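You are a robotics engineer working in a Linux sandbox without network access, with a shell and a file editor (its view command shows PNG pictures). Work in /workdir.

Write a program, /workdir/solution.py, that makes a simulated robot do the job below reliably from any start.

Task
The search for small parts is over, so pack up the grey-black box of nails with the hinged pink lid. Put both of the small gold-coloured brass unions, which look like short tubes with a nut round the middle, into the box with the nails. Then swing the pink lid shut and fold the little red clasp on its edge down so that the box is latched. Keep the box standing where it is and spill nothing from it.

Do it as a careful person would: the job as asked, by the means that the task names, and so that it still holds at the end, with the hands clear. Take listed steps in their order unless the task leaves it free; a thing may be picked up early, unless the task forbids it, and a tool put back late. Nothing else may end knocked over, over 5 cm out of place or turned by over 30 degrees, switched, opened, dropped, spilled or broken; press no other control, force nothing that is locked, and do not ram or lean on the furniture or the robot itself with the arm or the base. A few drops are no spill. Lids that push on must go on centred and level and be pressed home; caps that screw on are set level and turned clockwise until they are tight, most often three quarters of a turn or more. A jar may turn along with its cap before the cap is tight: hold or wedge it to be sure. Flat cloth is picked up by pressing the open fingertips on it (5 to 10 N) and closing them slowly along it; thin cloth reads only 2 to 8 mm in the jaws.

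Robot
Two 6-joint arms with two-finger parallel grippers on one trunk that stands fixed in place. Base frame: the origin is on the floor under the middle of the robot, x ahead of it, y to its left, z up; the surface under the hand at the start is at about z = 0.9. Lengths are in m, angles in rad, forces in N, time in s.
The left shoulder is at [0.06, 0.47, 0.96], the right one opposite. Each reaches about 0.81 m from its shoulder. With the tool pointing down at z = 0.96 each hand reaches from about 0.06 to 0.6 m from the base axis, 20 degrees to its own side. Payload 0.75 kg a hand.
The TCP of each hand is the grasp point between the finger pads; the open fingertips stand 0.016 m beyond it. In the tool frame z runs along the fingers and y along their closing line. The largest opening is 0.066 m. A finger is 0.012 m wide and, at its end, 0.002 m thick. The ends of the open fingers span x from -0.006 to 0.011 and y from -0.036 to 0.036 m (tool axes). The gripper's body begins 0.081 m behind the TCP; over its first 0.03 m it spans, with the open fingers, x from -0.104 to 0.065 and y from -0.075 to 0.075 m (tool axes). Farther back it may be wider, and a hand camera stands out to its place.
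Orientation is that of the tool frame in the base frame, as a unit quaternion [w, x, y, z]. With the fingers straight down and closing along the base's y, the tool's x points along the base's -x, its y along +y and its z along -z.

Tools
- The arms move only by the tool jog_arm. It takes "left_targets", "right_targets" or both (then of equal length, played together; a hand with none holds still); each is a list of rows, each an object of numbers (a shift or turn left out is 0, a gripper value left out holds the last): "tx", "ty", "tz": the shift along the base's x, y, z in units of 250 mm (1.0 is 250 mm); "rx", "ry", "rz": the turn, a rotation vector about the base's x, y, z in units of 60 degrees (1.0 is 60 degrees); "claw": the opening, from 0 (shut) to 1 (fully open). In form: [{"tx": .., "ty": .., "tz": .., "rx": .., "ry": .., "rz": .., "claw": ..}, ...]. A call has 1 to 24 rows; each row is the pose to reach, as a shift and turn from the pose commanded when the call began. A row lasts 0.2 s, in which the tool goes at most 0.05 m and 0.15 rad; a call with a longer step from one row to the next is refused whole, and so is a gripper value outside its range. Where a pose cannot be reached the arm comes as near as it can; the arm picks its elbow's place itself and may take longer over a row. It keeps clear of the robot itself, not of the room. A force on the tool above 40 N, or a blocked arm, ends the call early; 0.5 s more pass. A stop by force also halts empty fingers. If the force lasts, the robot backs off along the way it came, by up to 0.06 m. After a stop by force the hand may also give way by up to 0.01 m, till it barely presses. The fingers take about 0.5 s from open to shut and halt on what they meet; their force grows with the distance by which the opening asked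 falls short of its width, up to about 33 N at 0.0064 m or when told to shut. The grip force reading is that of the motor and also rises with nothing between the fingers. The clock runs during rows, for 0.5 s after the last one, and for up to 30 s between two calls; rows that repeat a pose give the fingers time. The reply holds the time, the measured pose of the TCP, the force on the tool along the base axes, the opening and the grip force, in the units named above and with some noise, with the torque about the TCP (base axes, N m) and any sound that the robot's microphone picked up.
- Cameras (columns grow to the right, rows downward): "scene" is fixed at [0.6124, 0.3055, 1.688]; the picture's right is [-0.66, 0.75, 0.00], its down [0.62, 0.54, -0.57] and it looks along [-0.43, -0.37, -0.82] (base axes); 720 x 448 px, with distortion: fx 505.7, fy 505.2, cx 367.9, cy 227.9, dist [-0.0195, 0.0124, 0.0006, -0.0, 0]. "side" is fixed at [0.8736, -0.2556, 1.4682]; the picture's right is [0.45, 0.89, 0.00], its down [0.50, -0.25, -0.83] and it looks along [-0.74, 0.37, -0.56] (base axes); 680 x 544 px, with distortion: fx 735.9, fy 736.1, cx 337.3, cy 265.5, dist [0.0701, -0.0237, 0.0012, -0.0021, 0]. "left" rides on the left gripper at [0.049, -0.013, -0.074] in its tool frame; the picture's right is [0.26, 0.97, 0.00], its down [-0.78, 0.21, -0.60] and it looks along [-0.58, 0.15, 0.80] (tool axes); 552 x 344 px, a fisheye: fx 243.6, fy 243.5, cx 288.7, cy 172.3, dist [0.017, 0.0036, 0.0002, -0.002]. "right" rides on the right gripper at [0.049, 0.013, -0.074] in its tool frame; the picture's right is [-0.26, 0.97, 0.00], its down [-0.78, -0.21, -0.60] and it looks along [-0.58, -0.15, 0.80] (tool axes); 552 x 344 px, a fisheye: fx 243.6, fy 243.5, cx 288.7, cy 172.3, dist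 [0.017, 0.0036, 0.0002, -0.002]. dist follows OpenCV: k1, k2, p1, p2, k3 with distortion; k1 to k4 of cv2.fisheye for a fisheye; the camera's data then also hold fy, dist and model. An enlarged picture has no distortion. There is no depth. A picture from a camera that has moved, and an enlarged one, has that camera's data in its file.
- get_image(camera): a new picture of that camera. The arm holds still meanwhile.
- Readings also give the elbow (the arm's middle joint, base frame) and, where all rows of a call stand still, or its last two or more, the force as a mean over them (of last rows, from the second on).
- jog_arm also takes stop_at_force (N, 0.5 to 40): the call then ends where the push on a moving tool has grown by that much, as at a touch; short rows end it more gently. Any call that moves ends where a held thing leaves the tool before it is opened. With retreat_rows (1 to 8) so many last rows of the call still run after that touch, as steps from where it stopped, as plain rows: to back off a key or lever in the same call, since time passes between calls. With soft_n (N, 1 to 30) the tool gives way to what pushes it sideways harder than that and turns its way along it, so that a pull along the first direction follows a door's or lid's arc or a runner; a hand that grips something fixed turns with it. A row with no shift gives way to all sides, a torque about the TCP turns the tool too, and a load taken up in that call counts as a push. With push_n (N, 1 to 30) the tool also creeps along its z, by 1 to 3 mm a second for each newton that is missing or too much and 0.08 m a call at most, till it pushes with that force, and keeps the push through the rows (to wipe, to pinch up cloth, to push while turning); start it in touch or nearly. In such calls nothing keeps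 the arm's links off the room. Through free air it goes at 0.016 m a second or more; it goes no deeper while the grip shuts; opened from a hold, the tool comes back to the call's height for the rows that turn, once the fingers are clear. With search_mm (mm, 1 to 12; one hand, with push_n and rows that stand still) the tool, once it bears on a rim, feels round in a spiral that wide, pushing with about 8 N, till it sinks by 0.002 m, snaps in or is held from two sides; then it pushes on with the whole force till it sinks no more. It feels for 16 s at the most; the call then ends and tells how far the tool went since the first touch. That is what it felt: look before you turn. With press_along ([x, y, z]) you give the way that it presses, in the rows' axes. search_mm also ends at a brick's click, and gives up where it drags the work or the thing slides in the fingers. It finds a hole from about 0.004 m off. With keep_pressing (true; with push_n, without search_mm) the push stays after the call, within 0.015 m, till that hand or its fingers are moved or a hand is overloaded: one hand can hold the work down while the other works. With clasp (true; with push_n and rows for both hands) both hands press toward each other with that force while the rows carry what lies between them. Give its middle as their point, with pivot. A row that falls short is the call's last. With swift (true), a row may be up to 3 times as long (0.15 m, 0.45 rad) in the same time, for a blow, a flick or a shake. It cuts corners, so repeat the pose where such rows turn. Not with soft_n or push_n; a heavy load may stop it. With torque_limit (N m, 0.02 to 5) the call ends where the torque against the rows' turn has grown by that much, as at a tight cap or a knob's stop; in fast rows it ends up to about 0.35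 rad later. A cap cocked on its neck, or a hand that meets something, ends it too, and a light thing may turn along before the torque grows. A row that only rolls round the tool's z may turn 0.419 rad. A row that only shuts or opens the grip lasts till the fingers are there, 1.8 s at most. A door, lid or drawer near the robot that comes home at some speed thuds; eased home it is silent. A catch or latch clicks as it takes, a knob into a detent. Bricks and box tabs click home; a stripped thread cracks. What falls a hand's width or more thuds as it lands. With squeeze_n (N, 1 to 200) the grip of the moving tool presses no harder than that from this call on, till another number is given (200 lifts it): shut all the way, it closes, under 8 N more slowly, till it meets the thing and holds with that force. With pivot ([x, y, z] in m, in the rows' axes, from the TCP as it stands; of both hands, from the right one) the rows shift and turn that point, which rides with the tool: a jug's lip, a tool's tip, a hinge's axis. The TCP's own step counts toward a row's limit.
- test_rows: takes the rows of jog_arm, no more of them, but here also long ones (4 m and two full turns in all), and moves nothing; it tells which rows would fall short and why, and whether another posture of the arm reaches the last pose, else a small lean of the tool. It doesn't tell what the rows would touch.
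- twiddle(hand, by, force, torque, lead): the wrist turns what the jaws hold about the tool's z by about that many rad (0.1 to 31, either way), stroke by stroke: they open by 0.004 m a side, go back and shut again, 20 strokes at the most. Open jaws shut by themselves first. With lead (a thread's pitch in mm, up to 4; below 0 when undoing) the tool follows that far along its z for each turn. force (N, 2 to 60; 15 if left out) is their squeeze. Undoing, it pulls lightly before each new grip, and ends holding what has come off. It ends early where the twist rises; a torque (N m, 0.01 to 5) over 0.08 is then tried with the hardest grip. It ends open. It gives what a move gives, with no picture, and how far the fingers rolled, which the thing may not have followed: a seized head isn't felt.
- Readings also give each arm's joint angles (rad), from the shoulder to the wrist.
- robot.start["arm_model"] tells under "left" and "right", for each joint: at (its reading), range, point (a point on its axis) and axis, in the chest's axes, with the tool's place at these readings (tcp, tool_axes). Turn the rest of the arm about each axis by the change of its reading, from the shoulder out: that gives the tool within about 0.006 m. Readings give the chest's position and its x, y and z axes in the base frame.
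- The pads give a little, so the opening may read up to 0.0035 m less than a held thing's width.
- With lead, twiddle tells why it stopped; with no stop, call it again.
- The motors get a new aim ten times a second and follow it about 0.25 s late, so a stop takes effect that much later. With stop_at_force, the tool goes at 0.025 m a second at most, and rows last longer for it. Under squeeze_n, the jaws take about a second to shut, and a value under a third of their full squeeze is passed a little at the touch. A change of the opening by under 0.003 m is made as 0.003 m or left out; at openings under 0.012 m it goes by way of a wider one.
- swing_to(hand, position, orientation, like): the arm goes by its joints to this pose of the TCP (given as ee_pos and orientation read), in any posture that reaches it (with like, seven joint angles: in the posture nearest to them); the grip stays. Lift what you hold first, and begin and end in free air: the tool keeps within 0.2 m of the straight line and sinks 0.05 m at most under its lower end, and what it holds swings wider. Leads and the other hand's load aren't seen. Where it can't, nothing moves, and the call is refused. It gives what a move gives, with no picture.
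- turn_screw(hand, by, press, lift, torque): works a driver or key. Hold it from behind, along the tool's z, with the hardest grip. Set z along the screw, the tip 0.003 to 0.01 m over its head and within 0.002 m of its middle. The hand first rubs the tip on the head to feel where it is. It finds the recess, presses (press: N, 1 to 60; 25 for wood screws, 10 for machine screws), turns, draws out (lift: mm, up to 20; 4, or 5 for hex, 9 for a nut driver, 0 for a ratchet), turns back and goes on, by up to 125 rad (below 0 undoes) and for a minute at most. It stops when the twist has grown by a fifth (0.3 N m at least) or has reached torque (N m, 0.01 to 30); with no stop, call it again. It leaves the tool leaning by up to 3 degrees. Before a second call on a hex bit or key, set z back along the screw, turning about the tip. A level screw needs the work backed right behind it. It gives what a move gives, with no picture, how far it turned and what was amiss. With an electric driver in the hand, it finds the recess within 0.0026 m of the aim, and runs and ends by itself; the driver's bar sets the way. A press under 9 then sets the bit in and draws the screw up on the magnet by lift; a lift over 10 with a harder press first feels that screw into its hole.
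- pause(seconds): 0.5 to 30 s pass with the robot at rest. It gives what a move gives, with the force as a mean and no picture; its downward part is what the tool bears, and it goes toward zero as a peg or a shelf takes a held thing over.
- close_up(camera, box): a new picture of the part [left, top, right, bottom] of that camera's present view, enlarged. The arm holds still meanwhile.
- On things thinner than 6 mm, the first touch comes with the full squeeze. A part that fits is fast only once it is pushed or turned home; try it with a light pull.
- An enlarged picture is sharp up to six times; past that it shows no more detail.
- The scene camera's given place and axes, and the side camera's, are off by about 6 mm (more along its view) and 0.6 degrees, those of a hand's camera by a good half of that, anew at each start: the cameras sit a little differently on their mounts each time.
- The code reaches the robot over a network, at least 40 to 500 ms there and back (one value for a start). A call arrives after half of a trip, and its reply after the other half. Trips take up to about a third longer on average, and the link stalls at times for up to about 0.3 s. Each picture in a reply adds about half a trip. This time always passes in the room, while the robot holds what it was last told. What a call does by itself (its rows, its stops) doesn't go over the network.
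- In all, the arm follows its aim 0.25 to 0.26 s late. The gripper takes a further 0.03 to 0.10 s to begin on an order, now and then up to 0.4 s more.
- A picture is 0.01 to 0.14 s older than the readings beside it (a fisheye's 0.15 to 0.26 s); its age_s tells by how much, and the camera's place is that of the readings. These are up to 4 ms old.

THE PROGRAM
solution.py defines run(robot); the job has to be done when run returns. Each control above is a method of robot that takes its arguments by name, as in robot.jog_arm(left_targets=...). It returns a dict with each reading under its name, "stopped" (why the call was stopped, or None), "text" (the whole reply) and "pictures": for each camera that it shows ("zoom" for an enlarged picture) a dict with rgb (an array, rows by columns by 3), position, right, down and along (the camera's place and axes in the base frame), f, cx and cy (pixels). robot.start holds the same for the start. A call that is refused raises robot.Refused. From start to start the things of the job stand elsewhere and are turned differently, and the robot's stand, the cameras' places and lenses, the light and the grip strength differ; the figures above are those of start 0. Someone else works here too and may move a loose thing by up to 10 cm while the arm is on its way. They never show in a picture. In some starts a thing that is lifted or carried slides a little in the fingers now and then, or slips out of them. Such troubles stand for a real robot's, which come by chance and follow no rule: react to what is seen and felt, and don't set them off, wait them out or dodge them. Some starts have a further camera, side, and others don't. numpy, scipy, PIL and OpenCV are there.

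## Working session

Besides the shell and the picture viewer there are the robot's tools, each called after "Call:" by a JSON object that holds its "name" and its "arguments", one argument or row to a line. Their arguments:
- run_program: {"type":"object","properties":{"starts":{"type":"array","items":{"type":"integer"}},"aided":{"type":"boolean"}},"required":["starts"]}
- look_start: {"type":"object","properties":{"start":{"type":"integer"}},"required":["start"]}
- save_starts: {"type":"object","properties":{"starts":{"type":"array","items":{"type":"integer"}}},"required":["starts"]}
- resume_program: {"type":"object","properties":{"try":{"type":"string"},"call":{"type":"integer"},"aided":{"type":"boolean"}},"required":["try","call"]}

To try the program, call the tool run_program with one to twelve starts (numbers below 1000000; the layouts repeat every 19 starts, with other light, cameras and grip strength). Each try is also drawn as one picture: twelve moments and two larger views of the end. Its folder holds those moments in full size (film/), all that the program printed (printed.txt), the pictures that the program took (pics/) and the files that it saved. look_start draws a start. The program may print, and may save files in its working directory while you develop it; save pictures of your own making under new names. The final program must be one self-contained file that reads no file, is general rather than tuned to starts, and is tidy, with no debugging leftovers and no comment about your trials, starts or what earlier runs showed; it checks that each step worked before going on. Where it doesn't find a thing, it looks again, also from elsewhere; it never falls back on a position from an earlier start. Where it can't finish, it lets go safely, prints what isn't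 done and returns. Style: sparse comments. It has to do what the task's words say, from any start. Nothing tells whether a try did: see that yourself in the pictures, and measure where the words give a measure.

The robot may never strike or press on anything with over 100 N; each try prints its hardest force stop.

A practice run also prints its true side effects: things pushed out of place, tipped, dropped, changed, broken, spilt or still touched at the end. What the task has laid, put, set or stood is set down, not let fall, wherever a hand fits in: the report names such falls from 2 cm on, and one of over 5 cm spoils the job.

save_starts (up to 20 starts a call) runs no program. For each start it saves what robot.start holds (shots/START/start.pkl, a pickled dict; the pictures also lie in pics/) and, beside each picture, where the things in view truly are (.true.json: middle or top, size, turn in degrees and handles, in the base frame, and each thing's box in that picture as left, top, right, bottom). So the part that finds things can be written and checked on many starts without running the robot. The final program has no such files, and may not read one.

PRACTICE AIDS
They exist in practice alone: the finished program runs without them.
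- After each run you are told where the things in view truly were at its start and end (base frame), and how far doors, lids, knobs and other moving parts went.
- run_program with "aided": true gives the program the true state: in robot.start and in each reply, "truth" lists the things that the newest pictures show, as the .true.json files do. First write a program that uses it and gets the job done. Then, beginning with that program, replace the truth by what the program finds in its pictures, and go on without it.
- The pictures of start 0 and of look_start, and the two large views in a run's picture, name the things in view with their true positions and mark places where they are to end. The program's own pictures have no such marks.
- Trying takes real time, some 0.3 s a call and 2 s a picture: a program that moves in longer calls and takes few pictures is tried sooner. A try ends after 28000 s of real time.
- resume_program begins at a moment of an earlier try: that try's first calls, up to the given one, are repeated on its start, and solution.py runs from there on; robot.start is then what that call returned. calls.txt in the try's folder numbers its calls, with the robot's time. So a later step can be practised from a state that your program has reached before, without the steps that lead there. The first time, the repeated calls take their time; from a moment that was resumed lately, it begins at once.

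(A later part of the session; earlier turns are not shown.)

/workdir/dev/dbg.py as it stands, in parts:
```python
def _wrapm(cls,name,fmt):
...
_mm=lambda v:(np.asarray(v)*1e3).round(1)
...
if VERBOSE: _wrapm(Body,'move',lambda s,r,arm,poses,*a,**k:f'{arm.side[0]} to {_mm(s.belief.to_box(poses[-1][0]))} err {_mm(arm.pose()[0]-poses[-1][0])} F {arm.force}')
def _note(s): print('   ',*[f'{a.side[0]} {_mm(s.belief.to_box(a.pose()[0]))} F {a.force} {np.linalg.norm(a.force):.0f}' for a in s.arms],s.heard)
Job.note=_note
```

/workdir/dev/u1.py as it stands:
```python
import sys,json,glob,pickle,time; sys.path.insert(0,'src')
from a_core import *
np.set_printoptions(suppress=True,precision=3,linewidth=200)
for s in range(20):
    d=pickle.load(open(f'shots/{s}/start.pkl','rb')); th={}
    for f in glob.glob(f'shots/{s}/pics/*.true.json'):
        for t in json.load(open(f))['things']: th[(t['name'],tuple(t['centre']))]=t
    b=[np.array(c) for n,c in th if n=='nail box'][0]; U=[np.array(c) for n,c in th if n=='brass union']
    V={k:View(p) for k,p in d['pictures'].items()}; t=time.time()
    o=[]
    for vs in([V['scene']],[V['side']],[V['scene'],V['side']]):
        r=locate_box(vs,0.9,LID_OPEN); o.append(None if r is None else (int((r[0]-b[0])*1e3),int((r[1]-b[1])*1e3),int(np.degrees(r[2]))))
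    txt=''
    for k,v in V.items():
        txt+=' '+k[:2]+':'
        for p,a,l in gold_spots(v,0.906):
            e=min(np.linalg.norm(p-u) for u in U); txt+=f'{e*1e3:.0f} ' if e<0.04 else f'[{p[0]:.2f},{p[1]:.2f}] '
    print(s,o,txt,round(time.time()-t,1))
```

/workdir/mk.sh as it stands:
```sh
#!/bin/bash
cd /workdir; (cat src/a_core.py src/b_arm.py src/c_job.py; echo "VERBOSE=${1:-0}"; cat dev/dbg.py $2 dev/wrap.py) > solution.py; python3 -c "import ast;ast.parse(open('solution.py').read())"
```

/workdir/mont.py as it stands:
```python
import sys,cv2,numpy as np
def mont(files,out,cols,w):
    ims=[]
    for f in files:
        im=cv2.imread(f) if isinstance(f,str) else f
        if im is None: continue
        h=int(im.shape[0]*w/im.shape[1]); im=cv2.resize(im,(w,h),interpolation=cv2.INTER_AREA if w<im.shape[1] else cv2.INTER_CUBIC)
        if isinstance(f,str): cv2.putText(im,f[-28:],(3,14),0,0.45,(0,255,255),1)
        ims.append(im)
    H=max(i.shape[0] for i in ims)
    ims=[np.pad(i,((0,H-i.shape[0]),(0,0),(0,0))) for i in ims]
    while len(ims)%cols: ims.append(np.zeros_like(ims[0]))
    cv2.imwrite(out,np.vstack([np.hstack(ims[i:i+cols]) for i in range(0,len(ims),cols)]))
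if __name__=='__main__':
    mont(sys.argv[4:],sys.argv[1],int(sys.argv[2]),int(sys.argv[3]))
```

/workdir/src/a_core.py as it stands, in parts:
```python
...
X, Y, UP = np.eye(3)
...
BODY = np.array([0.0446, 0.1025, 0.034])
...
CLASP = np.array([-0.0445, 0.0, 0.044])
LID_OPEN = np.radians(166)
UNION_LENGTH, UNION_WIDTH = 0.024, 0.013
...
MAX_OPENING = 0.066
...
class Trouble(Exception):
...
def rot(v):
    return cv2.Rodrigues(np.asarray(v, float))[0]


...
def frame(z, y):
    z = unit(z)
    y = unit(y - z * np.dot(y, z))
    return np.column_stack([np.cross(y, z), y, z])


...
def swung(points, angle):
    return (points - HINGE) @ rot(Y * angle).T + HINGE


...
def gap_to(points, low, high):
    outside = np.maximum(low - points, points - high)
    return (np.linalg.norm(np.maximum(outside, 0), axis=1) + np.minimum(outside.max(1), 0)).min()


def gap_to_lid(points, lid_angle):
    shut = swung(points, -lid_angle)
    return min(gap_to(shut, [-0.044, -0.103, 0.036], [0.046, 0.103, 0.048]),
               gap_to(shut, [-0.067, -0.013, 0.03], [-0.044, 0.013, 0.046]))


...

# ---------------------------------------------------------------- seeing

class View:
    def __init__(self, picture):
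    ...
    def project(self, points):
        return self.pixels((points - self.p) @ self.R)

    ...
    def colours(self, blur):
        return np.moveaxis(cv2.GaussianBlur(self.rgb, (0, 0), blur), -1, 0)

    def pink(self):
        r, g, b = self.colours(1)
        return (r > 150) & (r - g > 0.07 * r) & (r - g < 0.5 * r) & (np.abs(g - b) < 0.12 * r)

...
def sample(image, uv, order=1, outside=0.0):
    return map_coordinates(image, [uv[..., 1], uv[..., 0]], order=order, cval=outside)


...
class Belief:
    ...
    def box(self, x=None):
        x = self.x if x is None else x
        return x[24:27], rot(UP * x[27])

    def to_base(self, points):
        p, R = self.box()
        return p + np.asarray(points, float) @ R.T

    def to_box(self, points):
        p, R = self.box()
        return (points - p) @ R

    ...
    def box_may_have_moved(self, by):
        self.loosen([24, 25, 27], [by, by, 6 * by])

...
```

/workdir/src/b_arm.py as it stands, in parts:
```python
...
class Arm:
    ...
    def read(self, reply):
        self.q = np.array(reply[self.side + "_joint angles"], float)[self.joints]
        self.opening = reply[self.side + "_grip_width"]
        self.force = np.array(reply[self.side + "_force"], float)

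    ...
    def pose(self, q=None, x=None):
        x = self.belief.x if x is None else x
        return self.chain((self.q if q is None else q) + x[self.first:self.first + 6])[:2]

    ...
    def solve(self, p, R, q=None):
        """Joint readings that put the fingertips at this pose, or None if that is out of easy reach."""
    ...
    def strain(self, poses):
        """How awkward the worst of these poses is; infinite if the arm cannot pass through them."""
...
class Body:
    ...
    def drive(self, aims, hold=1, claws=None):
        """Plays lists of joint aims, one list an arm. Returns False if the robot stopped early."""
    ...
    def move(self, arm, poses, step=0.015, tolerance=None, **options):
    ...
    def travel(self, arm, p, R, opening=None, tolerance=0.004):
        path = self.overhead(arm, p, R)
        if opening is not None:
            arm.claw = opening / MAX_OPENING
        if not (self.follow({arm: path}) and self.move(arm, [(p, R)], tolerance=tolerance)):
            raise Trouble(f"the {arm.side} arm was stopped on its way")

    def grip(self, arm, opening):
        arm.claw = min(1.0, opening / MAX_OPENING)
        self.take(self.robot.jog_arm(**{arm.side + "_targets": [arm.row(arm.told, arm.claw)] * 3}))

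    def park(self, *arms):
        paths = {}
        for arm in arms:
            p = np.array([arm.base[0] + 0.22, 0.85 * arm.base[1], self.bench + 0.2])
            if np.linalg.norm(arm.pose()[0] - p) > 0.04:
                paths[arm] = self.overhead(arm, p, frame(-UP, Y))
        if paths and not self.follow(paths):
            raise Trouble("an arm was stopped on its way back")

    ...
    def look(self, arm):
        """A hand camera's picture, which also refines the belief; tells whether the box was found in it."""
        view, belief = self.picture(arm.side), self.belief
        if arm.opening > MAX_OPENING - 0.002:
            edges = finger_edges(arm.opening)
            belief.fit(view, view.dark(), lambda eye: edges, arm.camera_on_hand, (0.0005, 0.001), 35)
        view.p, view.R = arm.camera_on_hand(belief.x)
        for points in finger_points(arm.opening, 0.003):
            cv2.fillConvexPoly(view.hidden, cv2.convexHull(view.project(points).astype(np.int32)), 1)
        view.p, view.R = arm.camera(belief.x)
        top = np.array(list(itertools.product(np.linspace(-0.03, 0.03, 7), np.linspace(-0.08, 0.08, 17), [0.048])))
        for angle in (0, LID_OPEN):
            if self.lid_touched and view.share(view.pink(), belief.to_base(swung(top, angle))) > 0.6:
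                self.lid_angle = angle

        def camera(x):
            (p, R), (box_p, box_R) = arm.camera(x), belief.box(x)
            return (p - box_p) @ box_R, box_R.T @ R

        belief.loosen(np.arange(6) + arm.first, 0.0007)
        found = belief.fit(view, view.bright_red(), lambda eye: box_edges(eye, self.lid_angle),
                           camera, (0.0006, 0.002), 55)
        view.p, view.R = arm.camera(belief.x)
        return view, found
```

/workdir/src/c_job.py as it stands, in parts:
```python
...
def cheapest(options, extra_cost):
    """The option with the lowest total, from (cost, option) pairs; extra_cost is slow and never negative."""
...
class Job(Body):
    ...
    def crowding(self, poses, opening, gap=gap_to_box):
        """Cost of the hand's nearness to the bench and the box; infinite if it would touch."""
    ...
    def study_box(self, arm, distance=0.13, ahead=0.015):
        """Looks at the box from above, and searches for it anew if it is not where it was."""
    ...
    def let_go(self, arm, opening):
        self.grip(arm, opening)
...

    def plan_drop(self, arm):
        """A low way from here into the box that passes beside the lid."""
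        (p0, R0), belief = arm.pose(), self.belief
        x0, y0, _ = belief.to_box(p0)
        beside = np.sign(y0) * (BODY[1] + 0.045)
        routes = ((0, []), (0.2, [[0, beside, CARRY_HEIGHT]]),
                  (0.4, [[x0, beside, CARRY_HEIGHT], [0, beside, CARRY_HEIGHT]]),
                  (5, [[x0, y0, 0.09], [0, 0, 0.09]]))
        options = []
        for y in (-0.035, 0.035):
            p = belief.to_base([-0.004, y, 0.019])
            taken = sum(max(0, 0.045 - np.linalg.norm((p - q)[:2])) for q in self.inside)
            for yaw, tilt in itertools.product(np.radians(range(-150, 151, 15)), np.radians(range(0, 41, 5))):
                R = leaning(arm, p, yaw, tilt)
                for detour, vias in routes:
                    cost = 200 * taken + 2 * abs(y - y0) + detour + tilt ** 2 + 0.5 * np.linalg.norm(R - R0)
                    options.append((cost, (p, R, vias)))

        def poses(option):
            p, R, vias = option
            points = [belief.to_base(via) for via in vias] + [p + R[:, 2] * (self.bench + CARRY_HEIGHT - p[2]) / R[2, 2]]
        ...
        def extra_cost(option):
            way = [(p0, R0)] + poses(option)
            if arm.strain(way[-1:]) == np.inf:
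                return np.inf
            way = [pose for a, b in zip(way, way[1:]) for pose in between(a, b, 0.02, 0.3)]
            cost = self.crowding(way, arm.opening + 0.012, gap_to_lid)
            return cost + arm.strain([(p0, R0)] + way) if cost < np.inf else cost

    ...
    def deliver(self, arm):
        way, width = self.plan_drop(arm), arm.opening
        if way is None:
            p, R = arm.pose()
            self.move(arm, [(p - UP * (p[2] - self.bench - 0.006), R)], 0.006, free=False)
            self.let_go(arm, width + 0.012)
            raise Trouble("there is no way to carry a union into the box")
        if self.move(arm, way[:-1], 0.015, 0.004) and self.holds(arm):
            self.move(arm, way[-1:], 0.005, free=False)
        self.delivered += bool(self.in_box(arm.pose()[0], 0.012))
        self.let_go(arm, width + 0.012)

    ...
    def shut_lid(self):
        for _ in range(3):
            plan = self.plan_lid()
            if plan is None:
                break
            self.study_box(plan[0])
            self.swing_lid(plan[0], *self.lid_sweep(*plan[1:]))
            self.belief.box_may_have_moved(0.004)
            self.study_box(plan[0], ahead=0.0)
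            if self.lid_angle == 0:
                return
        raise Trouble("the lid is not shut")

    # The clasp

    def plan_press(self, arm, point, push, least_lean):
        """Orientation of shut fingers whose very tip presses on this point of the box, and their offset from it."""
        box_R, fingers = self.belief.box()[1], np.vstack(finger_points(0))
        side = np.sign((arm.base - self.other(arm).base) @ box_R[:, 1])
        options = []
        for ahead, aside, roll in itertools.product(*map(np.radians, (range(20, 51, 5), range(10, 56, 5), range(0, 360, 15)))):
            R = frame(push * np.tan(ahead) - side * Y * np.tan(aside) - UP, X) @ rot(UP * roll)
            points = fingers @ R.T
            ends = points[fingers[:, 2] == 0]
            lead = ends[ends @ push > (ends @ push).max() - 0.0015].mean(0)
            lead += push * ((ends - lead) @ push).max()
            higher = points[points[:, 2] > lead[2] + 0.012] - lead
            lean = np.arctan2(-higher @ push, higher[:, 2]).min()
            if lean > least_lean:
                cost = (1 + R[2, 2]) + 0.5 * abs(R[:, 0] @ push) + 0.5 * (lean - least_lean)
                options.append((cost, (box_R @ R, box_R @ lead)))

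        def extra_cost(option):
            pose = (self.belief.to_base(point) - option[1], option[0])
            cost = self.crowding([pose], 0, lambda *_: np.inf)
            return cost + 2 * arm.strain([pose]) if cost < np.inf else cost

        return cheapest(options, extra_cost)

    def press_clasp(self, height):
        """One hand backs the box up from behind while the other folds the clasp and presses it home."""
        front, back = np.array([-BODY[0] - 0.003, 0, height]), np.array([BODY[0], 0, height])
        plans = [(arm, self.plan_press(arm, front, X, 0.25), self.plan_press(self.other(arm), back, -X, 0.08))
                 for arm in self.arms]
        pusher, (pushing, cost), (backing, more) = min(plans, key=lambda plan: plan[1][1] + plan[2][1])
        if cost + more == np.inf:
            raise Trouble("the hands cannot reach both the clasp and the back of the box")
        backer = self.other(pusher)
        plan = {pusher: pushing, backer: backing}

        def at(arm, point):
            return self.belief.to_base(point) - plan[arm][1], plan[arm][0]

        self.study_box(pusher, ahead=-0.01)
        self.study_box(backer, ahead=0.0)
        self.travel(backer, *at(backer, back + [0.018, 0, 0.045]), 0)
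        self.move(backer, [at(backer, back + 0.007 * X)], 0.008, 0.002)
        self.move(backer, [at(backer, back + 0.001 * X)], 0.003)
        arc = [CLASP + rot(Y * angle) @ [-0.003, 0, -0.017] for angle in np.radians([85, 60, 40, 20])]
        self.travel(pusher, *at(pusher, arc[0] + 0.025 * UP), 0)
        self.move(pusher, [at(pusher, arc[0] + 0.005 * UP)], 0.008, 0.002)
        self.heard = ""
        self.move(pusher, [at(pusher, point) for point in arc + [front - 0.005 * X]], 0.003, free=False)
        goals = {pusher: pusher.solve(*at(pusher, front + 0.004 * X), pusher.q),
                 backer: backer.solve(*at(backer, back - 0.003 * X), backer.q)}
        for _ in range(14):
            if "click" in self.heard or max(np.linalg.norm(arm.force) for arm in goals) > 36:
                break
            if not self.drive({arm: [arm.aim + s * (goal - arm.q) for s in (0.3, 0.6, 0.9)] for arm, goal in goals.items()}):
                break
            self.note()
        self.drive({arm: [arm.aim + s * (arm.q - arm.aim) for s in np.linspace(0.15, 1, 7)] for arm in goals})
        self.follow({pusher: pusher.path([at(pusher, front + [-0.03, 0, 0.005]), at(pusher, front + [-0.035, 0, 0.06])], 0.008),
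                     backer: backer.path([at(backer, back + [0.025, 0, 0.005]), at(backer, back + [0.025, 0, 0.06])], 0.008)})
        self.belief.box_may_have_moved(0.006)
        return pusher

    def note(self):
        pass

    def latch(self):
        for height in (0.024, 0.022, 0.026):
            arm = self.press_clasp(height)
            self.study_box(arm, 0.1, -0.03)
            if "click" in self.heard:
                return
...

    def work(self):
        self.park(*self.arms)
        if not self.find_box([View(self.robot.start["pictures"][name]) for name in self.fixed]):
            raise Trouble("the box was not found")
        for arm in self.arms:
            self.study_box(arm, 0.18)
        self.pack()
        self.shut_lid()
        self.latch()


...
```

```bash
cd /workdir && python3 mont.py v/a.png 4 330 runs/015_start0/snap_*.png
```

```text
(no output)
```

View /workdir/v/a.png

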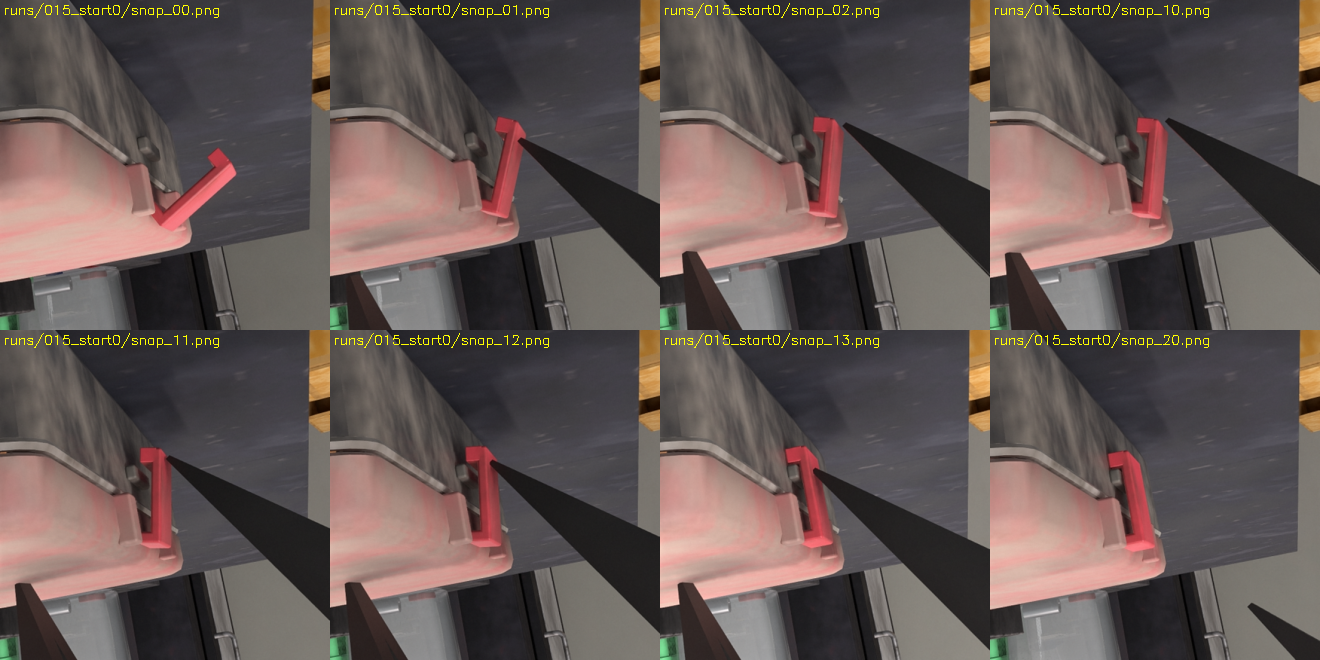

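```bash
cd /workdir && python3 - <<'E'
s=open('src/c_job.py').read()
a=s.index("    # The clasp"); b=s.index("    def work(self):")
s=s[:a]+'''    # The clasp

    def pinch_pose(self, R, point, opening):
        """The hand's pose with its lower fingertip at this point of the box."""
        return self.belief.to_base(point) + R[:, 1] * np.sign(R[2, 1]) * opening / 2, R

    def plan_pinch(self, slope):
        options = []
        for arm, flip, lean in itertools.product(self.arms, (1, -1), (0, 0.2, -0.2, 0.4, -0.4)):
            R = self.belief.box()[1] @ rot(-Y * slope) @ frame(-UP, flip * X) @ rot(Y * lean)
            options.append((2 * abs(lean), (arm, R)))

        def extra_cost(option):
            arm, R = option
            return arm.strain([self.pinch_pose(R, CLASP + [-0.02, 0, z], 0.06) for z in (0.05, 0, -0.03)])

        return cheapest(options, extra_cost)[0]

    def pinch_clasp(self, arm, R):
        """One finger folds the clasp; the other bears on the lid, so that the squeeze snaps the clasp home."""
        arc = [self.pinch_pose(R, CLASP + rot(Y * angle) @ [-0.003, 0, -0.018], 0.06) for angle in np.radians([85, 60, 40, 20])]
        self.travel(arm, arc[0][0] + 0.025 * UP, R, 0.06)
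        self.heard, opening = "", 0.055
        if self.move(arm, [(arc[0][0] + 0.005 * UP, R)], 0.008, 0.002) and self.move(arm, arc, 0.003):
            self.grip(arm, opening)
            seat = np.array([-0.053, 0, LID_TOP - opening * abs(R[2, 1])])
            going = self.move(arm, [self.pinch_pose(R, seat, opening)], 0.003, free=False)
            rest = arm.aim
            for sink, squeeze in ((0.007, 0), (0.004, 0.004), (0.002, 0.004), (0.002, 0.004), (0.003, 0.004), (0.003, 0.03)):
                if not going or "click" in self.heard:
                    break
                opening -= squeeze
                going = self.press(arm, -UP * sink * (np.linalg.norm(arm.force) < 31), opening)
            self.grip(arm, arm.opening + 0.002)
            if going:
                self.drive({arm: [(arm.aim + rest) / 2, rest]}, hold=0)
        p, R = arm.pose()
        self.move(arm, [(p - 0.05 * R[:, 2], R)], 0.01)
        self.belief.box_may_have_moved(0.004)

    def clasp_angle(self, arm):
        view = self.study_box(arm, 0.07, -0.05)
        angles = np.arange(-20, 71)
        ends = [[CLASP + rot(Y * np.radians(a)) @ [-0.004, y, -0.022] for y in (-0.005, 0, 0.005)] for a in angles]
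        r, g, _ = view.colours(0.5)
        redness = sample(r - g, view.project(self.belief.to_base(ends))).mean(1)
        return angles[redness > redness.max() / 2].max() if redness.max() > 30 else np.inf

    def latch(self):
        clicked = False
        for slope in np.radians([26, 28, 23, 26]):
            plan = self.plan_pinch(slope)
            if plan is None:
                break
            angle = self.clasp_angle(plan[0])
            if self.lid_angle != 0:
                self.shut_lid()
                continue
            self.pinch_clasp(*plan)
            clicked |= "click" in self.heard
            if self.clasp_angle(plan[0]) < (9 if clicked else 4):
                return
        raise Trouble("the clasp is not latched")

'''+s[b:]
s=s.replace('''        for y in (-0.035, 0.035):
            p = belief.to_base([-0.004, y, 0.019])
            taken = sum(max(0, 0.045 - np.linalg.norm((p - q)[:2])) for q in self.inside)
''','''        # The ends of the box hold nothing but nails; other small parts lie in its middle.
        for x, y in itertools.product((-0.015, 0.012), (-0.067, 0.067)):
            p = belief.to_base([x, y, 0.021])
            taken = sum(max(0, 0.032 - np.linalg.norm((p - q)[:2])) for q in self.inside)
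''')
s=s.replace("cost = self.crowding(way, arm.opening + 0.012, gap_to_lid)","cost = self.crowding(way, arm.opening + 0.008, gap_to_walls)")
s=s.replace("self.let_go(arm, width + 0.012)","self.let_go(arm, width + 0.008)")
s=s.replace("            self.study_box(plan[0], ahead=0.0)\n","            self.study_box(plan[0], ahead=-0.02)\n")
open('src/c_job.py','w').write(s)

s=open('src/a_core.py').read()
s=s.replace("LID_OPEN = np.radians(166)","LID_TOP, LID_OPEN = 0.048, np.radians(166)")
s=s.replace('''

# ---------------------------------------------------------------- seeing''','''

def gap_to_walls(points, lid_angle):
    quarter = np.column_stack([np.abs(points[:, :2]), points[:, 2]])
    return min(gap_to(quarter, [BODY[0] - 0.004, 0, 0], BODY), gap_to(quarter, [0, BODY[1] - 0.005, 0], BODY),
               gap_to_lid(points, lid_angle))


# ---------------------------------------------------------------- seeing''')
s=s.replace("return (r > 150) & (r - g > 0.07 * r) & (r - g < 0.5 * r) & (np.abs(g - b) < 0.12 * r)","return (r > 150) & ((r - g > 0.07 * r) | (r > 245)) & (r - g < 0.5 * r) & (np.abs(g - b) < 0.12 * r)")
open('src/a_core.py','w').write(s)

s=open('src/b_arm.py').read()
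s=s.replace('''    def park(self''','''    def press(self, arm, shift, opening):
        """Shifts the aim of a hand that already bears on something."""
        p, R = arm.pose(arm.aim)
        aim, arm.claw = arm.solve(p + shift, R, arm.aim), opening / MAX_OPENING
        return self.drive({arm: [arm.aim if aim is None else aim]}, hold=3)

    def park(self''')
s=s.replace('''        for angle in (0, LID_OPEN):
            if self.lid_touched and view.share(view.pink(), belief.to_base(swung(top, angle))) > 0.6:
                self.lid_angle = angle
''','''        if self.lid_touched:
            light = view.colours(2)[0] > 160
            share, angle = max((view.share(light, belief.to_base(swung(top, angle))), angle) for angle in (0, LID_OPEN))
            if share > 0.6:
                self.lid_angle = angle
''').replace("17), [0.048])))","17), [LID_TOP])))")
open('src/b_arm.py','w').write(s)
s=open('dev/dbg.py').read()
a=s.index("def _note")
s=s[:a]+'''def _p(s,r,arm,shift,o):
    rr=s.robot.log[-1][2]; p,R=arm.pose(); u=R[:,1]*np.sign(R[2,1])*arm.opening/2
    return f'{arm.side[0]} ask {o:.3f} op {arm.opening} grip {rr[arm.side+"_finger_force"]} F {arm.force} C {_mm(s.belief.to_box(p-u))} T {_mm(s.belief.to_box(p+u))}'
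_wrapm(Body,'press',_p)
_wrapm(Job,'clasp_angle',lambda s,r,arm:str(r))
'''
open('dev/dbg.py','w').write(s)
E
python3 dev/u1.py 2>&1 | cut -c1-150 | tail -22; ./mk.sh 0
```

```text
0 [(-10, -5, 0), (5, -1, 0), (5, -1, 0)]  sc:5 [0.66,-0.32] 11  ri:15 30 [0.64,-0.31]  le:11 8  si:11 11  0.8
1 [(-3, 6, 0), (-10, -1, 0), (-7, 6, 0)]  sc:9 7  ri:22 27 [0.72,-0.34]  le:30 [0.57,-0.16]  si:[0.66,-0.35] 9 [0.59,-0.04] 4  0.8
2 [(-7, -1, 0), (1, 2, 0), (-3, 2, 0)]  sc:7 4  ri:20 18 [0.69,-0.30]  le:10 [0.75,-0.32]  si:1 [0.67,-0.32] [0.70,-0.25] 2  0.8
3 [(1, 6, 0), (1, -5, 0), (1, 2, 0)]  sc:5 [0.79,-0.32]  ri:11 [0.68,-0.30]  le:27 19  si:5 3  0.8
4 [(-19, -19, 0), (-3, 0, 0), (-7, -7, 0)]  sc:28 16  ri:20 10 [0.74,-0.36]  le:28 14  si:7 3  0.7
5 [(1, -1, 0), (-3, -1, 0), (1, -1, 0)]  sc:[0.68,-0.33] 9 [0.66,-0.06] 7  ri:[0.25,0.18] 29 [0.61,-0.27] [0.64,-0.44]  le:6 34  si:3 4  0.7
6 [(-7, -1, 0), (-3, 2, 0), (-3, 2, 0)]  sc:12 2  ri:[0.23,0.23] 14 12 [0.63,-0.34]  le:10 14  si:[0.65,0.75] 5 2  0.8
7 [(1, 2, 0), (9, 2, 0), (5, -1, 0)]  sc:6 3  ri:14  le:13  si:13 11  0.7
8 [(6, 0, 0), (2, -3, 0), (2, -3, 0)]  sc:8 7 [0.68,-0.38]  ri:[0.26,0.15] 18 14  le:10 12  si:4 5  0.7
9 [(1, -13, 0), (5, -9, 0), (1, -13, 0)]  sc:14 15  ri:2 17  le:11 13 [1.00,0.16]  si:11 9  0.7
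10 [(0, 8, 0), (-11, 0, 0), (-3, 0, 0)]  sc:13 [0.73,-0.37] 2  ri:15 [0.67,-0.36]  le: si:9 7  0.7
11 [(-10, 2, 0), (-10, -1, 0), (-10, 2, 0)]  sc:11 6  ri:13 21 [0.71,0.20]  le:24 7  si:9 5  0.7
12 [(-14, 24, 0), (-3, 0, 0), (-14, 20, 0)]  sc:[0.65,-0.34] 30 [0.62,-0.09] 22  ri:25 33 [0.59,-0.34] [0.69,-0.36]  le:[0.69,0.67]  si:7 2  0.7
13 [(5, 10, 0), (-10, 2, 0), (1, 6, 0)]  sc:14 13  ri:[0.39,0.15] 16 [0.69,-0.51]  le:38 32 [0.58,-0.04]  si:9 7  0.8
14 [(-10, -13, 0), (-14, 2, 0), (-10, -9, 0)]  sc:15  ri:14 34 [0.69,-0.30]  le:19 16 [0.58,-0.05]  si:13 12  0.7
15 [(-3, -5, 0), (-7, 6, 0), (-7, -1, 0)]  sc:7 [0.68,-0.34] 5  ri:5  le:26  si:9 6  0.8
16 [(15, 16, 0), (0, 0, 0), (7, 4, 0)]  sc:32 23  ri:13 11 [0.67,-0.37]  le:4 [0.77,0.66]  si:6 3  0.8
17 [(1, 2, 0), (5, -13, 0), (5, -5, 0)]  sc:4 4  ri:23 1 [0.65,-0.31]  le:34 [0.37,-0.32]  si:[0.17,0.50] 11  0.8
18 [(3, 12, 0), (0, 4, 0), (3, 4, 0)]  sc:12 [0.73,-0.36] 7 [1.01,0.03]  ri:17 [0.66,-0.37] [0.93,0.04]  le:18 20  si:7 5  0.8
19 [(-10, -5, 0), (-7, 6, 0), (-7, 2, 0)]  sc:9 11  ri:16 32 [0.64,-0.31]  le:19 16 [0.55,-0.05]  si:[0.66,-0.33] 9 5  0.8
```

Call:
{"name": "run_program", "arguments": {
  "starts": [0,10,15]
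}}

```text
start 0: the program ran to its end; ended at 202 s after 103 calls; force stops 0; side effects: none; picture: runs/016_start0/film.png
truly, at the start (base frame, m): brass union middle [0.422, 0.201, 0.906], turned 118.0 degrees; nail box middle [0.359, -0.03, 0.917], turned -90.0 degrees; brass union middle [0.323, -0.183, 0.906], turned 96.0 degrees; nail box lid middle [0.454, -0.03, 0.935], turned to 166.0 degrees (shut 0.0, open 166.0); nail box clasp middle [0.507, -0.03, 0.953], turned to 60.0 degrees (shut 0.0, open 60.0); rusty nail middle [0.339, 0.034, 0.914], turned -65.0 degrees; rusty nail middle [0.343, 0.025, 0.917], turned -128.0 degrees; rusty nail middle [0.328, 0.032, 0.906], turned -88.0 degrees; rusty nail middle [0.359, 0.033, 0.916], turned 45.0 degrees; rusty nail middle [0.338, 0.03, 0.909], turned -124.0 degrees; rusty nail middle [0.352, 0.029, 0.913], turned 120.0 degrees; rusty nail middle [0.349, 0.029, 0.91], turned 67.0 degrees; rusty nail middle [0.339, 0.03, 0.906], turned 93.0 degrees; rusty nail middle [0.348, 0.027, 0.906], turned -85.0 degrees; rusty nail middle [0.366, 0.027, 0.913], turned -77.0 degrees; rusty nail middle [0.358, 0.029, 0.909], turned -106.0 degrees
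truly, at the end (base frame, m): brass union middle [0.374, 0.034, 0.923], turned 109.0 degrees; nail box middle [0.361, -0.031, 0.917], turned -92.0 degrees; brass union middle [0.372, -0.092, 0.916], turned 103.0 degrees; nail box lid middle [0.362, -0.031, 0.946], turned to -0.0 degrees (shut 0.0, open 166.0); nail box clasp middle [0.314, -0.03, 0.933], turned to -0.0 degrees (shut 0.0, open 60.0); vice jaw middle [0.234, -0.65, 0.97], slid to 0.0 (shut 0.0, open 0.08); vice screw bar middle [0.16, -0.65, 0.946], turned to 0.0 degrees (shut 0.0, open 200.0); rusty nail middle [0.357, -0.096, 0.912], turned 112.0 degrees; rusty nail middle [0.386, -0.104, 0.911], turned 102.0 degrees; rusty nail middle [0.343, -0.096, 0.909], turned -121.0 degrees; rusty nail middle [0.342, -0.094, 0.906], turned 90.0 degrees; rusty nail middle [0.332, -0.093, 0.906], turned -89.0 degrees; rusty nail middle [0.361, -0.093, 0.906], turned 92.0 degrees; rusty nail middle [0.364, -0.093, 0.912], turned -67.0 degrees; rusty nail middle [0.394, -0.103, 0.91], turned -100.0 degrees; rusty nail middle [0.355, -0.087, 0.909], turned 68.0 degrees
truly, parts that move: nail box lid turns from 0 (shut) to 166 (open) degrees: 166 at the start, -0 to 166 on the way, -0 at the end; nail box clasp turns from 0 (shut) to 60 (open) degrees: 60 at the start, -0 to 60 on the way, -0 at the end; vice jaw slides from 0 (shut) to 80 (open) mm: 0 at the start, 0 to 0 on the way, 0 at the end; vice screw bar turns from 0 (shut) to 200 (open) degrees: 0 at the start, 0 to 0 on the way, 0 at the end
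[6] look l creep 0.2 True [(68, 68, 4.7), (127, 139, 5.0)] box [365.  -28.8 900.3] 0.4
[10] look r creep 0.5 True [(67, 68, 6.4), (107, 119, 11.8)] box [360.  -29.7 900.3] -0.8
[16] look r creep 0.8 True [(68, 68, 0.1), (98, 108, 3.7)] box [359.  -32.6 899.7] -0.6
[16] spot_near [ 320.1 -184.3  905.7] 96 doubt 0.23
[19] look r creep 0.7 True [(65, 74, 1.4)] box [359.8 -32.8 898.9] -0.6
[19] spot_near none
[26] look l creep 1.0 False [(65, 68, 0.1), (38, 38, 0.5)] box [359.8 -32.9 898.9] -0.6
[26] spot_near [424.1 198.2 904.9] 118 doubt 0.16
[30] look l creep 1.0 False [(35, 105, 2.0)] box [359.8 -32.9 898.9] -0.6
[30] spot_near [424.1 198.3 904.9] 117 doubt 0.14
[34] grip 0.000 -> 0.013 at [ 62.9 232.1   1.6] [425.  198.6 900.5]
[38] grip 0.021 -> 0.0209 at [11.1 66.7 19. ] [371.5  33.7 917.9]
[42] look l creep 0.9 True [(65, 68, 0.1), (120, 134, 0.7)] box [359.5 -32.4 899.1] -0.5
[42] count_inside [array([11.2, 64.6, 18. ])]
[48] look r creep 0.6 False [(65, 68, 0.2), (51, 61, 0.4)] box [359.4 -32.5 899. ] -0.5
[48] spot_near [ 317.8 -263.   905. ] 97 doubt 0.20
[51] look r creep 0.8 False [(41, 46, 0.5)] box [359.4 -32.5 899. ] -0.5
[51] spot_near [ 318.4 -263.5  905. ] 96 doubt 0.17
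[54] grip 0.000 -> 0.013 at [ -39.6 -233.     0.9] [ 317.7 -265.1  899.9]
[59] grip 0.021 -> 0.0209 at [ 11.5 -67.8  22.7] [ 370.3 -100.4  921.7]
[63] look r creep 0.2 True [(67, 68, 0.3), (122, 132, 0.9)] box [359.  -32.9 899. ] -0.5
[63] count_inside [array([10.9, 67.4, 18. ]), array([ 10.7, -59.9,  18. ])]
[67] look l creep 0.2 True [(68, 68, 0.1), (128, 139, 1.1)] box [358.9 -32.7 899. ] -0.4
   >> 77 ['heard: thud']
[82] look l creep 0.3 True [(66, 68, 0.0), (108, 119, 1.2)] box [358.4 -35.6 899.1] -2.0
[86] look r creep 0.7 True [(68, 68, 0.3), (62, 88, 2.1)] box [356.6 -37.  899.4] -2.1
[86] clasp_angle 70
[92] grip 0.055 -> 0.0545 at [-27.8  -2.4  37.7] [328.7 -38.4 937.1]
[94] press r ask 0.055 op 0.0547 grip 0.1 F [0.1 2.2 9.1] C [-50.1   3.   22.5] T [-1.1  2.6 46.8]
[95] press r ask 0.051 op 0.0518 grip 4.3 F [ 3.5 10.4 16.5] C [-46.2   3.6  22.7] T [-0.1  3.5 46.3]
   >> 96 ['heard: click']
[96] press r ask 0.047 op 0.0488 grip 5.9 F [ 3.9 10.4 18.5] C [-43.1   3.5  24.6] T [ 0.2  3.3 47.1]
[97] grip 0.051 -> 0.0526 at [-22.7   4.2  35.3] [334.  -32.  934.8]
[102] look r creep 0.2 True [(68, 68, 0.1), (67, 89, 1.3)] box [357.9 -36.8 899.4] -2.0
[102] clasp_angle -2
Both unions are in the box, and the box is shut and latched.

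start 10: the program ran to its end; ended at 170 s after 103 calls; force stops 5, the hardest at 54 N; side effects: nail tipped; nail box was pushed out of place; picture: runs/016_start10/film.png
truly, at the start (base frame, m): brass union middle [0.556, 0.176, 0.906], turned 77.0 degrees; nail box middle [0.408, -0.08, 0.917], turned -90.0 degrees; brass union middle [0.463, -0.251, 0.906], turned 51.0 degrees; nail box lid middle [0.504, -0.08, 0.935], turned to 166.0 degrees (shut 0.0, open 166.0); nail box clasp middle [0.557, -0.08, 0.953], turned to 60.0 degrees (shut 0.0, open 60.0); rusty nail middle [0.382, -0.143, 0.906], turned -87.0 degrees; rusty nail middle [0.387, -0.129, 0.91], turned -128.0 degrees; rusty nail middle [0.393, -0.146, 0.91], turned -120.0 degrees; rusty nail middle [0.391, -0.144, 0.906], turned 91.0 degrees; rusty nail middle [0.407, -0.145, 0.913], turned 116.0 degrees; rusty nail middle [0.405, -0.136, 0.909], turned 67.0 degrees; rusty nail middle [0.397, -0.136, 0.906], turned -82.0 degrees; rusty nail middle [0.414, -0.142, 0.913], turned -69.0 degrees; rusty nail middle [0.401, -0.141, 0.906], turned -84.0 degrees; rusty nail middle [0.411, -0.141, 0.91], turned -104.0 degrees; rusty nail middle [0.425, -0.145, 0.912], turned 96.0 degrees
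truly, at the end (base frame, m): brass union middle [0.556, 0.176, 0.906], turned 77.0 degrees; nail box middle [0.4, 0.033, 0.917], turned -95.0 degrees; brass union middle [0.41, -0.084, 0.913], turned -114.0 degrees; nail box lid middle [0.495, 0.025, 0.935], turned to 166.0 degrees (shut 0.0, open 166.0); nail box clasp middle [0.548, 0.021, 0.953], turned to 60.0 degrees (shut 0.0, open 60.0); vice jaw middle [0.284, -0.7, 0.97], slid to 0.0 (shut 0.0, open 0.08); vice screw bar middle [0.21, -0.7, 0.946], turned to 0.0 degrees (shut 0.0, open 200.0); rusty nail middle [0.387, 0.098, 0.913], turned -76.0 degrees; rusty nail middle [0.374, 0.094, 0.906], turned -92.0 degrees; rusty nail middle [0.388, 0.09, 0.916], turned -139.0 degrees; rusty nail middle [0.383, 0.092, 0.909], turned -129.0 degrees; rusty nail middle [0.406, 0.095, 0.916], turned 37.0 degrees; rusty nail middle [0.384, 0.094, 0.906], turned 88.0 degrees; rusty nail middle [0.395, 0.091, 0.91], turned 62.0 degrees; rusty nail middle [0.399, 0.091, 0.913], turned 115.0 degrees; rusty nail middle [0.402, 0.091, 0.909], turned -114.0 degrees
truly, parts that move: nail box lid turns from 0 (shut) to 166 (open) degrees: 166 at the start, 166 to 166 on the way, 166 at the end; nail box clasp turns from 0 (shut) to 60 (open) degrees: 60 at the start, 60 to 60 on the way, 60 at the end; vice jaw slides from 0 (shut) to 80 (open) mm: 0 at the start, 0 to 0 on the way, 0 at the end; vice screw bar turns from 0 (shut) to 200 (open) degrees: 0 at the start, 0 to 0 on the way, 0 at the end
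ne']
[24] grip 0.000 -> 0.0345 at [  50.8 -170.8   16.1] [ 464.9 -250.3  914.4]
[25] grip 0.035 -> 0.0345 at [  50.2 -170.    16.1] [ 464.3 -249.5  914.4]
[32] look r creep 0.5 True [(64, 68, 0.3), (63, 89, 0.5)] box [407.4 -81.7 898.1] 2.4
[32] spot_near [ 456.9 -251.2  904.1] 53 doubt 0.35
[35] look r creep 0.4 False [(2, 66, 0.4)] box [407.4 -81.7 898.1] 2.4
[35] spot_near [ 460.3 -247.9  904.1] 53 doubt 0.42
   >> 40 ['stops so far: 3, the hardest at 42 N', 'stopped in row 4 (right hand): the force on the tool passed its limit at 42 N (the readings are from after the stop); the commanded pose is now the measured one']
[41] grip 0.000 -> 0.0129 at [  46.4 -168.4   16.3] [ 460.6 -248.   914.4]
[46] grip 0.021 -> 0.0209 at [ 10.8 -67.4  22.2] [ 420.9 -148.6  920.3]
[50] look r creep 0.8 False [(68, 68, 0.2), (18, 122, 0.8)] box [407.4 -81.7 898.1] 2.4
[53] look r creep 0.3 False [(66, 68, 0.2), (32, 141, 12.8)] box [407.4 -81.7 898.1] 2.4
[59] look r creep 0.7 True [(61, 68, 0.1), (127, 142, 7.3)] box [397.4 -15.3 898.1] 0.2
[59] count_inside []
[65] look r creep 0.5 False [(65, 68, 0.1), (37, 110, 1.0)] box [397.4 -15.3 898.1] 0.2
[65] spot_near [ 417.  -152.9  904.1] 64 doubt 0.40
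[68] look r creep 0.3 False [(0, 50, 0.0)] box [397.4 -15.3 898.1] 0.2
[68] spot_near [ 420.8 -142.4  904.1] 66 doubt 0.29
[71] look r creep 0.5 False [(0, 44, 0.1)] box [397.4 -15.3 898.1] 0.2
[71] spot_near [ 419.7 -138.9  904.1] 64 doubt 0.34
   >> 75 ['stops so far: 4, the hardest at 42 N', 'stopped in row 5 (right hand): the force on the tool passed its limit at 40 N (the readings are from after the stop); the commanded pose is now the measured one']
   >> 77 ['stops so far: 5, the hardest at 54 N', 'stopped in row 1 (right hand): the force on the tool passed its limit at 54 N (the readings are from after the stop); the commanded pose is now the measured one']
[77] grip 0.000 -> 0.0251 at [  23.8 -120.8   17.6] [ 421.7 -136.   915.7]
[83] grip 0.021 -> 0.0202 at [ 17.6 -63.5  51. ] [415.3 -78.7 949.1]
[87] look r creep 0.5 False [(67, 68, 0.2), (26, 135, 0.5)] box [397.4 -15.3 898.1] 0.2
[90] look r creep 0.5 False [(66, 68, 0.1), (83, 139, 14.6)] box [397.4 -15.3 898.1] 0.3
[96] look r creep 0.6 True [(64, 68, 0.1), (98, 155, 7.0)] box [400.2  28.7 897.9] -1.6
[96] count_inside []
[102] look r creep 0.4 False [(63, 68, 0.1), (31, 105, 2.1)] box [400.2  28.8 897.9] -1.6
[102] spot_near [416.1 -88.5 903.9] 52 doubt 0.81
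Not finished: a union lies where no hand can take it

start 15: the program ran to its end; ended at 234 s after 126 calls; force stops 0; side effects: none; picture: runs/016_start15/film.png
truly, at the start (base frame, m): brass union middle [0.487, 0.133, 0.906], turned -164.0 degrees; nail box middle [0.359, -0.03, 0.917], turned -90.0 degrees; brass union middle [0.506, -0.137, 0.906], turned 111.0 degrees; nail box lid middle [0.454, -0.03, 0.935], turned to 166.0 degrees (shut 0.0, open 166.0); nail box clasp middle [0.507, -0.03, 0.953], turned to 60.0 degrees (shut 0.0, open 60.0); rusty nail middle [0.339, 0.034, 0.914], turned -65.0 degrees; rusty nail middle [0.343, 0.025, 0.917], turned -128.0 degrees; rusty nail middle [0.359, 0.033, 0.916], turned 45.0 degrees; rusty nail middle [0.328, 0.032, 0.906], turned -88.0 degrees; rusty nail middle [0.338, 0.03, 0.909], turned -124.0 degrees; rusty nail middle [0.352, 0.03, 0.913], turned 120.0 degrees; rusty nail middle [0.349, 0.029, 0.91], turned 67.0 degrees; rusty nail middle [0.339, 0.03, 0.906], turned 93.0 degrees; rusty nail middle [0.357, -0.095, 0.913], turned 116.0 degrees; rusty nail middle [0.366, 0.027, 0.913], turned -77.0 degrees; rusty nail middle [0.348, 0.027, 0.906], turned -85.0 degrees
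truly, at the end (base frame, m): brass union middle [0.375, 0.04, 0.922], turned -168.0 degrees; nail box middle [0.36, -0.038, 0.917], turned -94.0 degrees; brass union middle [0.367, -0.099, 0.915], turned 98.0 degrees; nail box lid middle [0.361, -0.039, 0.946], turned to -0.0 degrees (shut 0.0, open 166.0); nail box clasp middle [0.313, -0.035, 0.933], turned to -0.0 degrees (shut 0.0, open 60.0); vice jaw middle [0.235, -0.65, 0.97], slid to 0.0 (shut 0.0, open 0.08); vice screw bar middle [0.16, -0.65, 0.946], turned to 0.0 degrees (shut 0.0, open 200.0); rusty nail middle [0.352, -0.102, 0.912], turned 111.0 degrees; rusty nail middle [0.337, -0.102, 0.909], turned -124.0 degrees; rusty nail middle [0.336, -0.1, 0.906], turned 87.0 degrees; rusty nail middle [0.376, -0.106, 0.912], turned 87.0 degrees; rusty nail middle [0.327, -0.099, 0.906], turned -91.0 degrees; rusty nail middle [0.359, -0.1, 0.912], turned -67.0 degrees; rusty nail middle [0.356, -0.1, 0.906], turned 90.0 degrees; rusty nail middle [0.355, -0.099, 0.909], turned -109.0 degrees; rusty nail middle [0.35, -0.094, 0.909], turned 66.0 degrees
truly, parts that move: nail box lid turns from 0 (shut) to 166 (open) degrees: 166 at the start, -0 to 166 on the way, -0 at the end; nail box clasp turns from 0 (shut) to 60 (open) degrees: 60 at the start, -0 to 60 on the way, -0 at the end; vice jaw slides from 0 (shut) to 80 (open) mm: 0 at the start, 0 to 0 on the way, 0 at the end; vice screw bar turns from 0 (shut) to 200 (open) degrees: 0 at the start, 0 to 0 on the way, 0 at the end; counting scale tare button slides from 0 (shut) to 2 (open) mm: -0 at the start, -0 to -0 on the way, -0 at the end
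ubt 0.23
[26] grip 0.000 -> 0.0126 at [ 147.1 -109.5    3.5] [ 503.8 -141.6  903.1]
[32] grip 0.021 -> 0.0206 at [ 11.3 -66.4  22. ] [368.6 -96.7 921.5]
[36] look r creep 0.8 True [(67, 68, 0.1), (124, 132, 0.6)] box [358.3 -29.9 899.2] -0.7
[36] count_inside [array([ 10.7, -59.4,  18. ])]
[42] look l creep 0.3 False [(57, 68, 0.3), (11, 30, 5.5)] box [358.3 -30.  899.2] -0.7
[42] spot_near [484.5 135.8 905.2] 16 doubt 0.10
[46] look l creep 0.6 False [(6, 14, 3.9)] box [358.3 -30.  899.2] -0.7
[46] spot_near [483.3 135.5 905.2] 16 doubt 0.04
[53] grip 0.000 -> 0.0 at [126.1 167.2  11.1] [486.4 135.6 910.3]
[54] grip 0.035 -> 0.0351 at [125.6 166.6  10.9] [485.9 135.1 910.1]
[61] look l creep 0.4 False [(59, 68, 0.2), (12, 31, 4.4)] box [358.3 -30.1 899.2] -0.7
[61] spot_near [486.1 133.3 905.2] 19 doubt 0.11
[64] look l creep 1.0 False [(9, 17, 4.0)] box [358.3 -30.1 899.2] -0.7
[64] spot_near [467.4  82.  905.2] 18 doubt 0.30
[67] look l creep 1.4 False [(52, 70, 5.3)] box [358.3 -30.1 899.2] -0.7
[67] spot_near [467.9  78.6 905.2] 23 doubt 0.98
[73] grip 0.000 -> 0.0229 at [106.5 108.2   3.6] [466.1  76.9 902.8]
[78] grip 0.031 -> 0.0309 at [11.3 69.  21. ] [370.4  38.8 920.3]
[82] look l creep 1.1 False [(63, 68, 0.2), (43, 118, 1.3)] box [358.3 -30.1 899.3] -0.7
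[85] look l creep 1.0 True [(65, 68, 0.1), (133, 141, 3.1)] box [358.3 -33.8 898.9] -2.4
[85] count_inside [array([ 10.6, -56.9,  18. ]), array([ 8.7, 78.3, 18. ])]
[88] look l creep 0.9 True [(68, 68, 0.1), (89, 98, 0.4)] box [358.2 -33.6 898.9] -2.4
   >> 97 ['heard: thud']
[102] look l creep 1.2 True [(68, 68, 0.1), (102, 117, 1.7)] box [355.7 -37.2 899. ] -4.6
[106] look r creep 1.0 False [(68, 68, 0.1), (52, 89, 1.4)] box [355.6 -37.2 899. ] -4.6
[109] look r creep 0.8 True [(68, 68, 0.1), (76, 95, 2.1)] box [354.8 -36.4 898.9] -4.9
[109] clasp_angle 70
[115] grip 0.055 -> 0.0548 at [-24.8   0.8  43.3] [330.1 -33.5 942.2]
[117] press r ask 0.055 op 0.0552 grip 1.3 F [ 3.4  9.  14.2] C [-50.4   1.5  22.8] T [-1.3  1.6 48. ]
[118] press r ask 0.051 op 0.0527 grip 4.9 F [ 3.5 10.1 16.5] C [-48.5   1.5  23.2] T [-1.8  1.7 47.6]
   >> 119 ['heard: click']
[119] press r ask 0.047 op 0.0498 grip 10.4 F [ 2.7 11.2 19.7] C [-46.1   2.4  24.3] T [-2.1  2.7 47.6]
[120] grip 0.052 -> 0.0525 at [-23.7   2.8  35.3] [331.4 -31.6 934.2]
[125] look r creep 0.8 True [(68, 68, 0.1), (70, 88, 1.9)] box [354.5 -34.5 898.8] -4.7
[125] clasp_angle -1
Both unions are in the box, and the box is shut and latched.
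```

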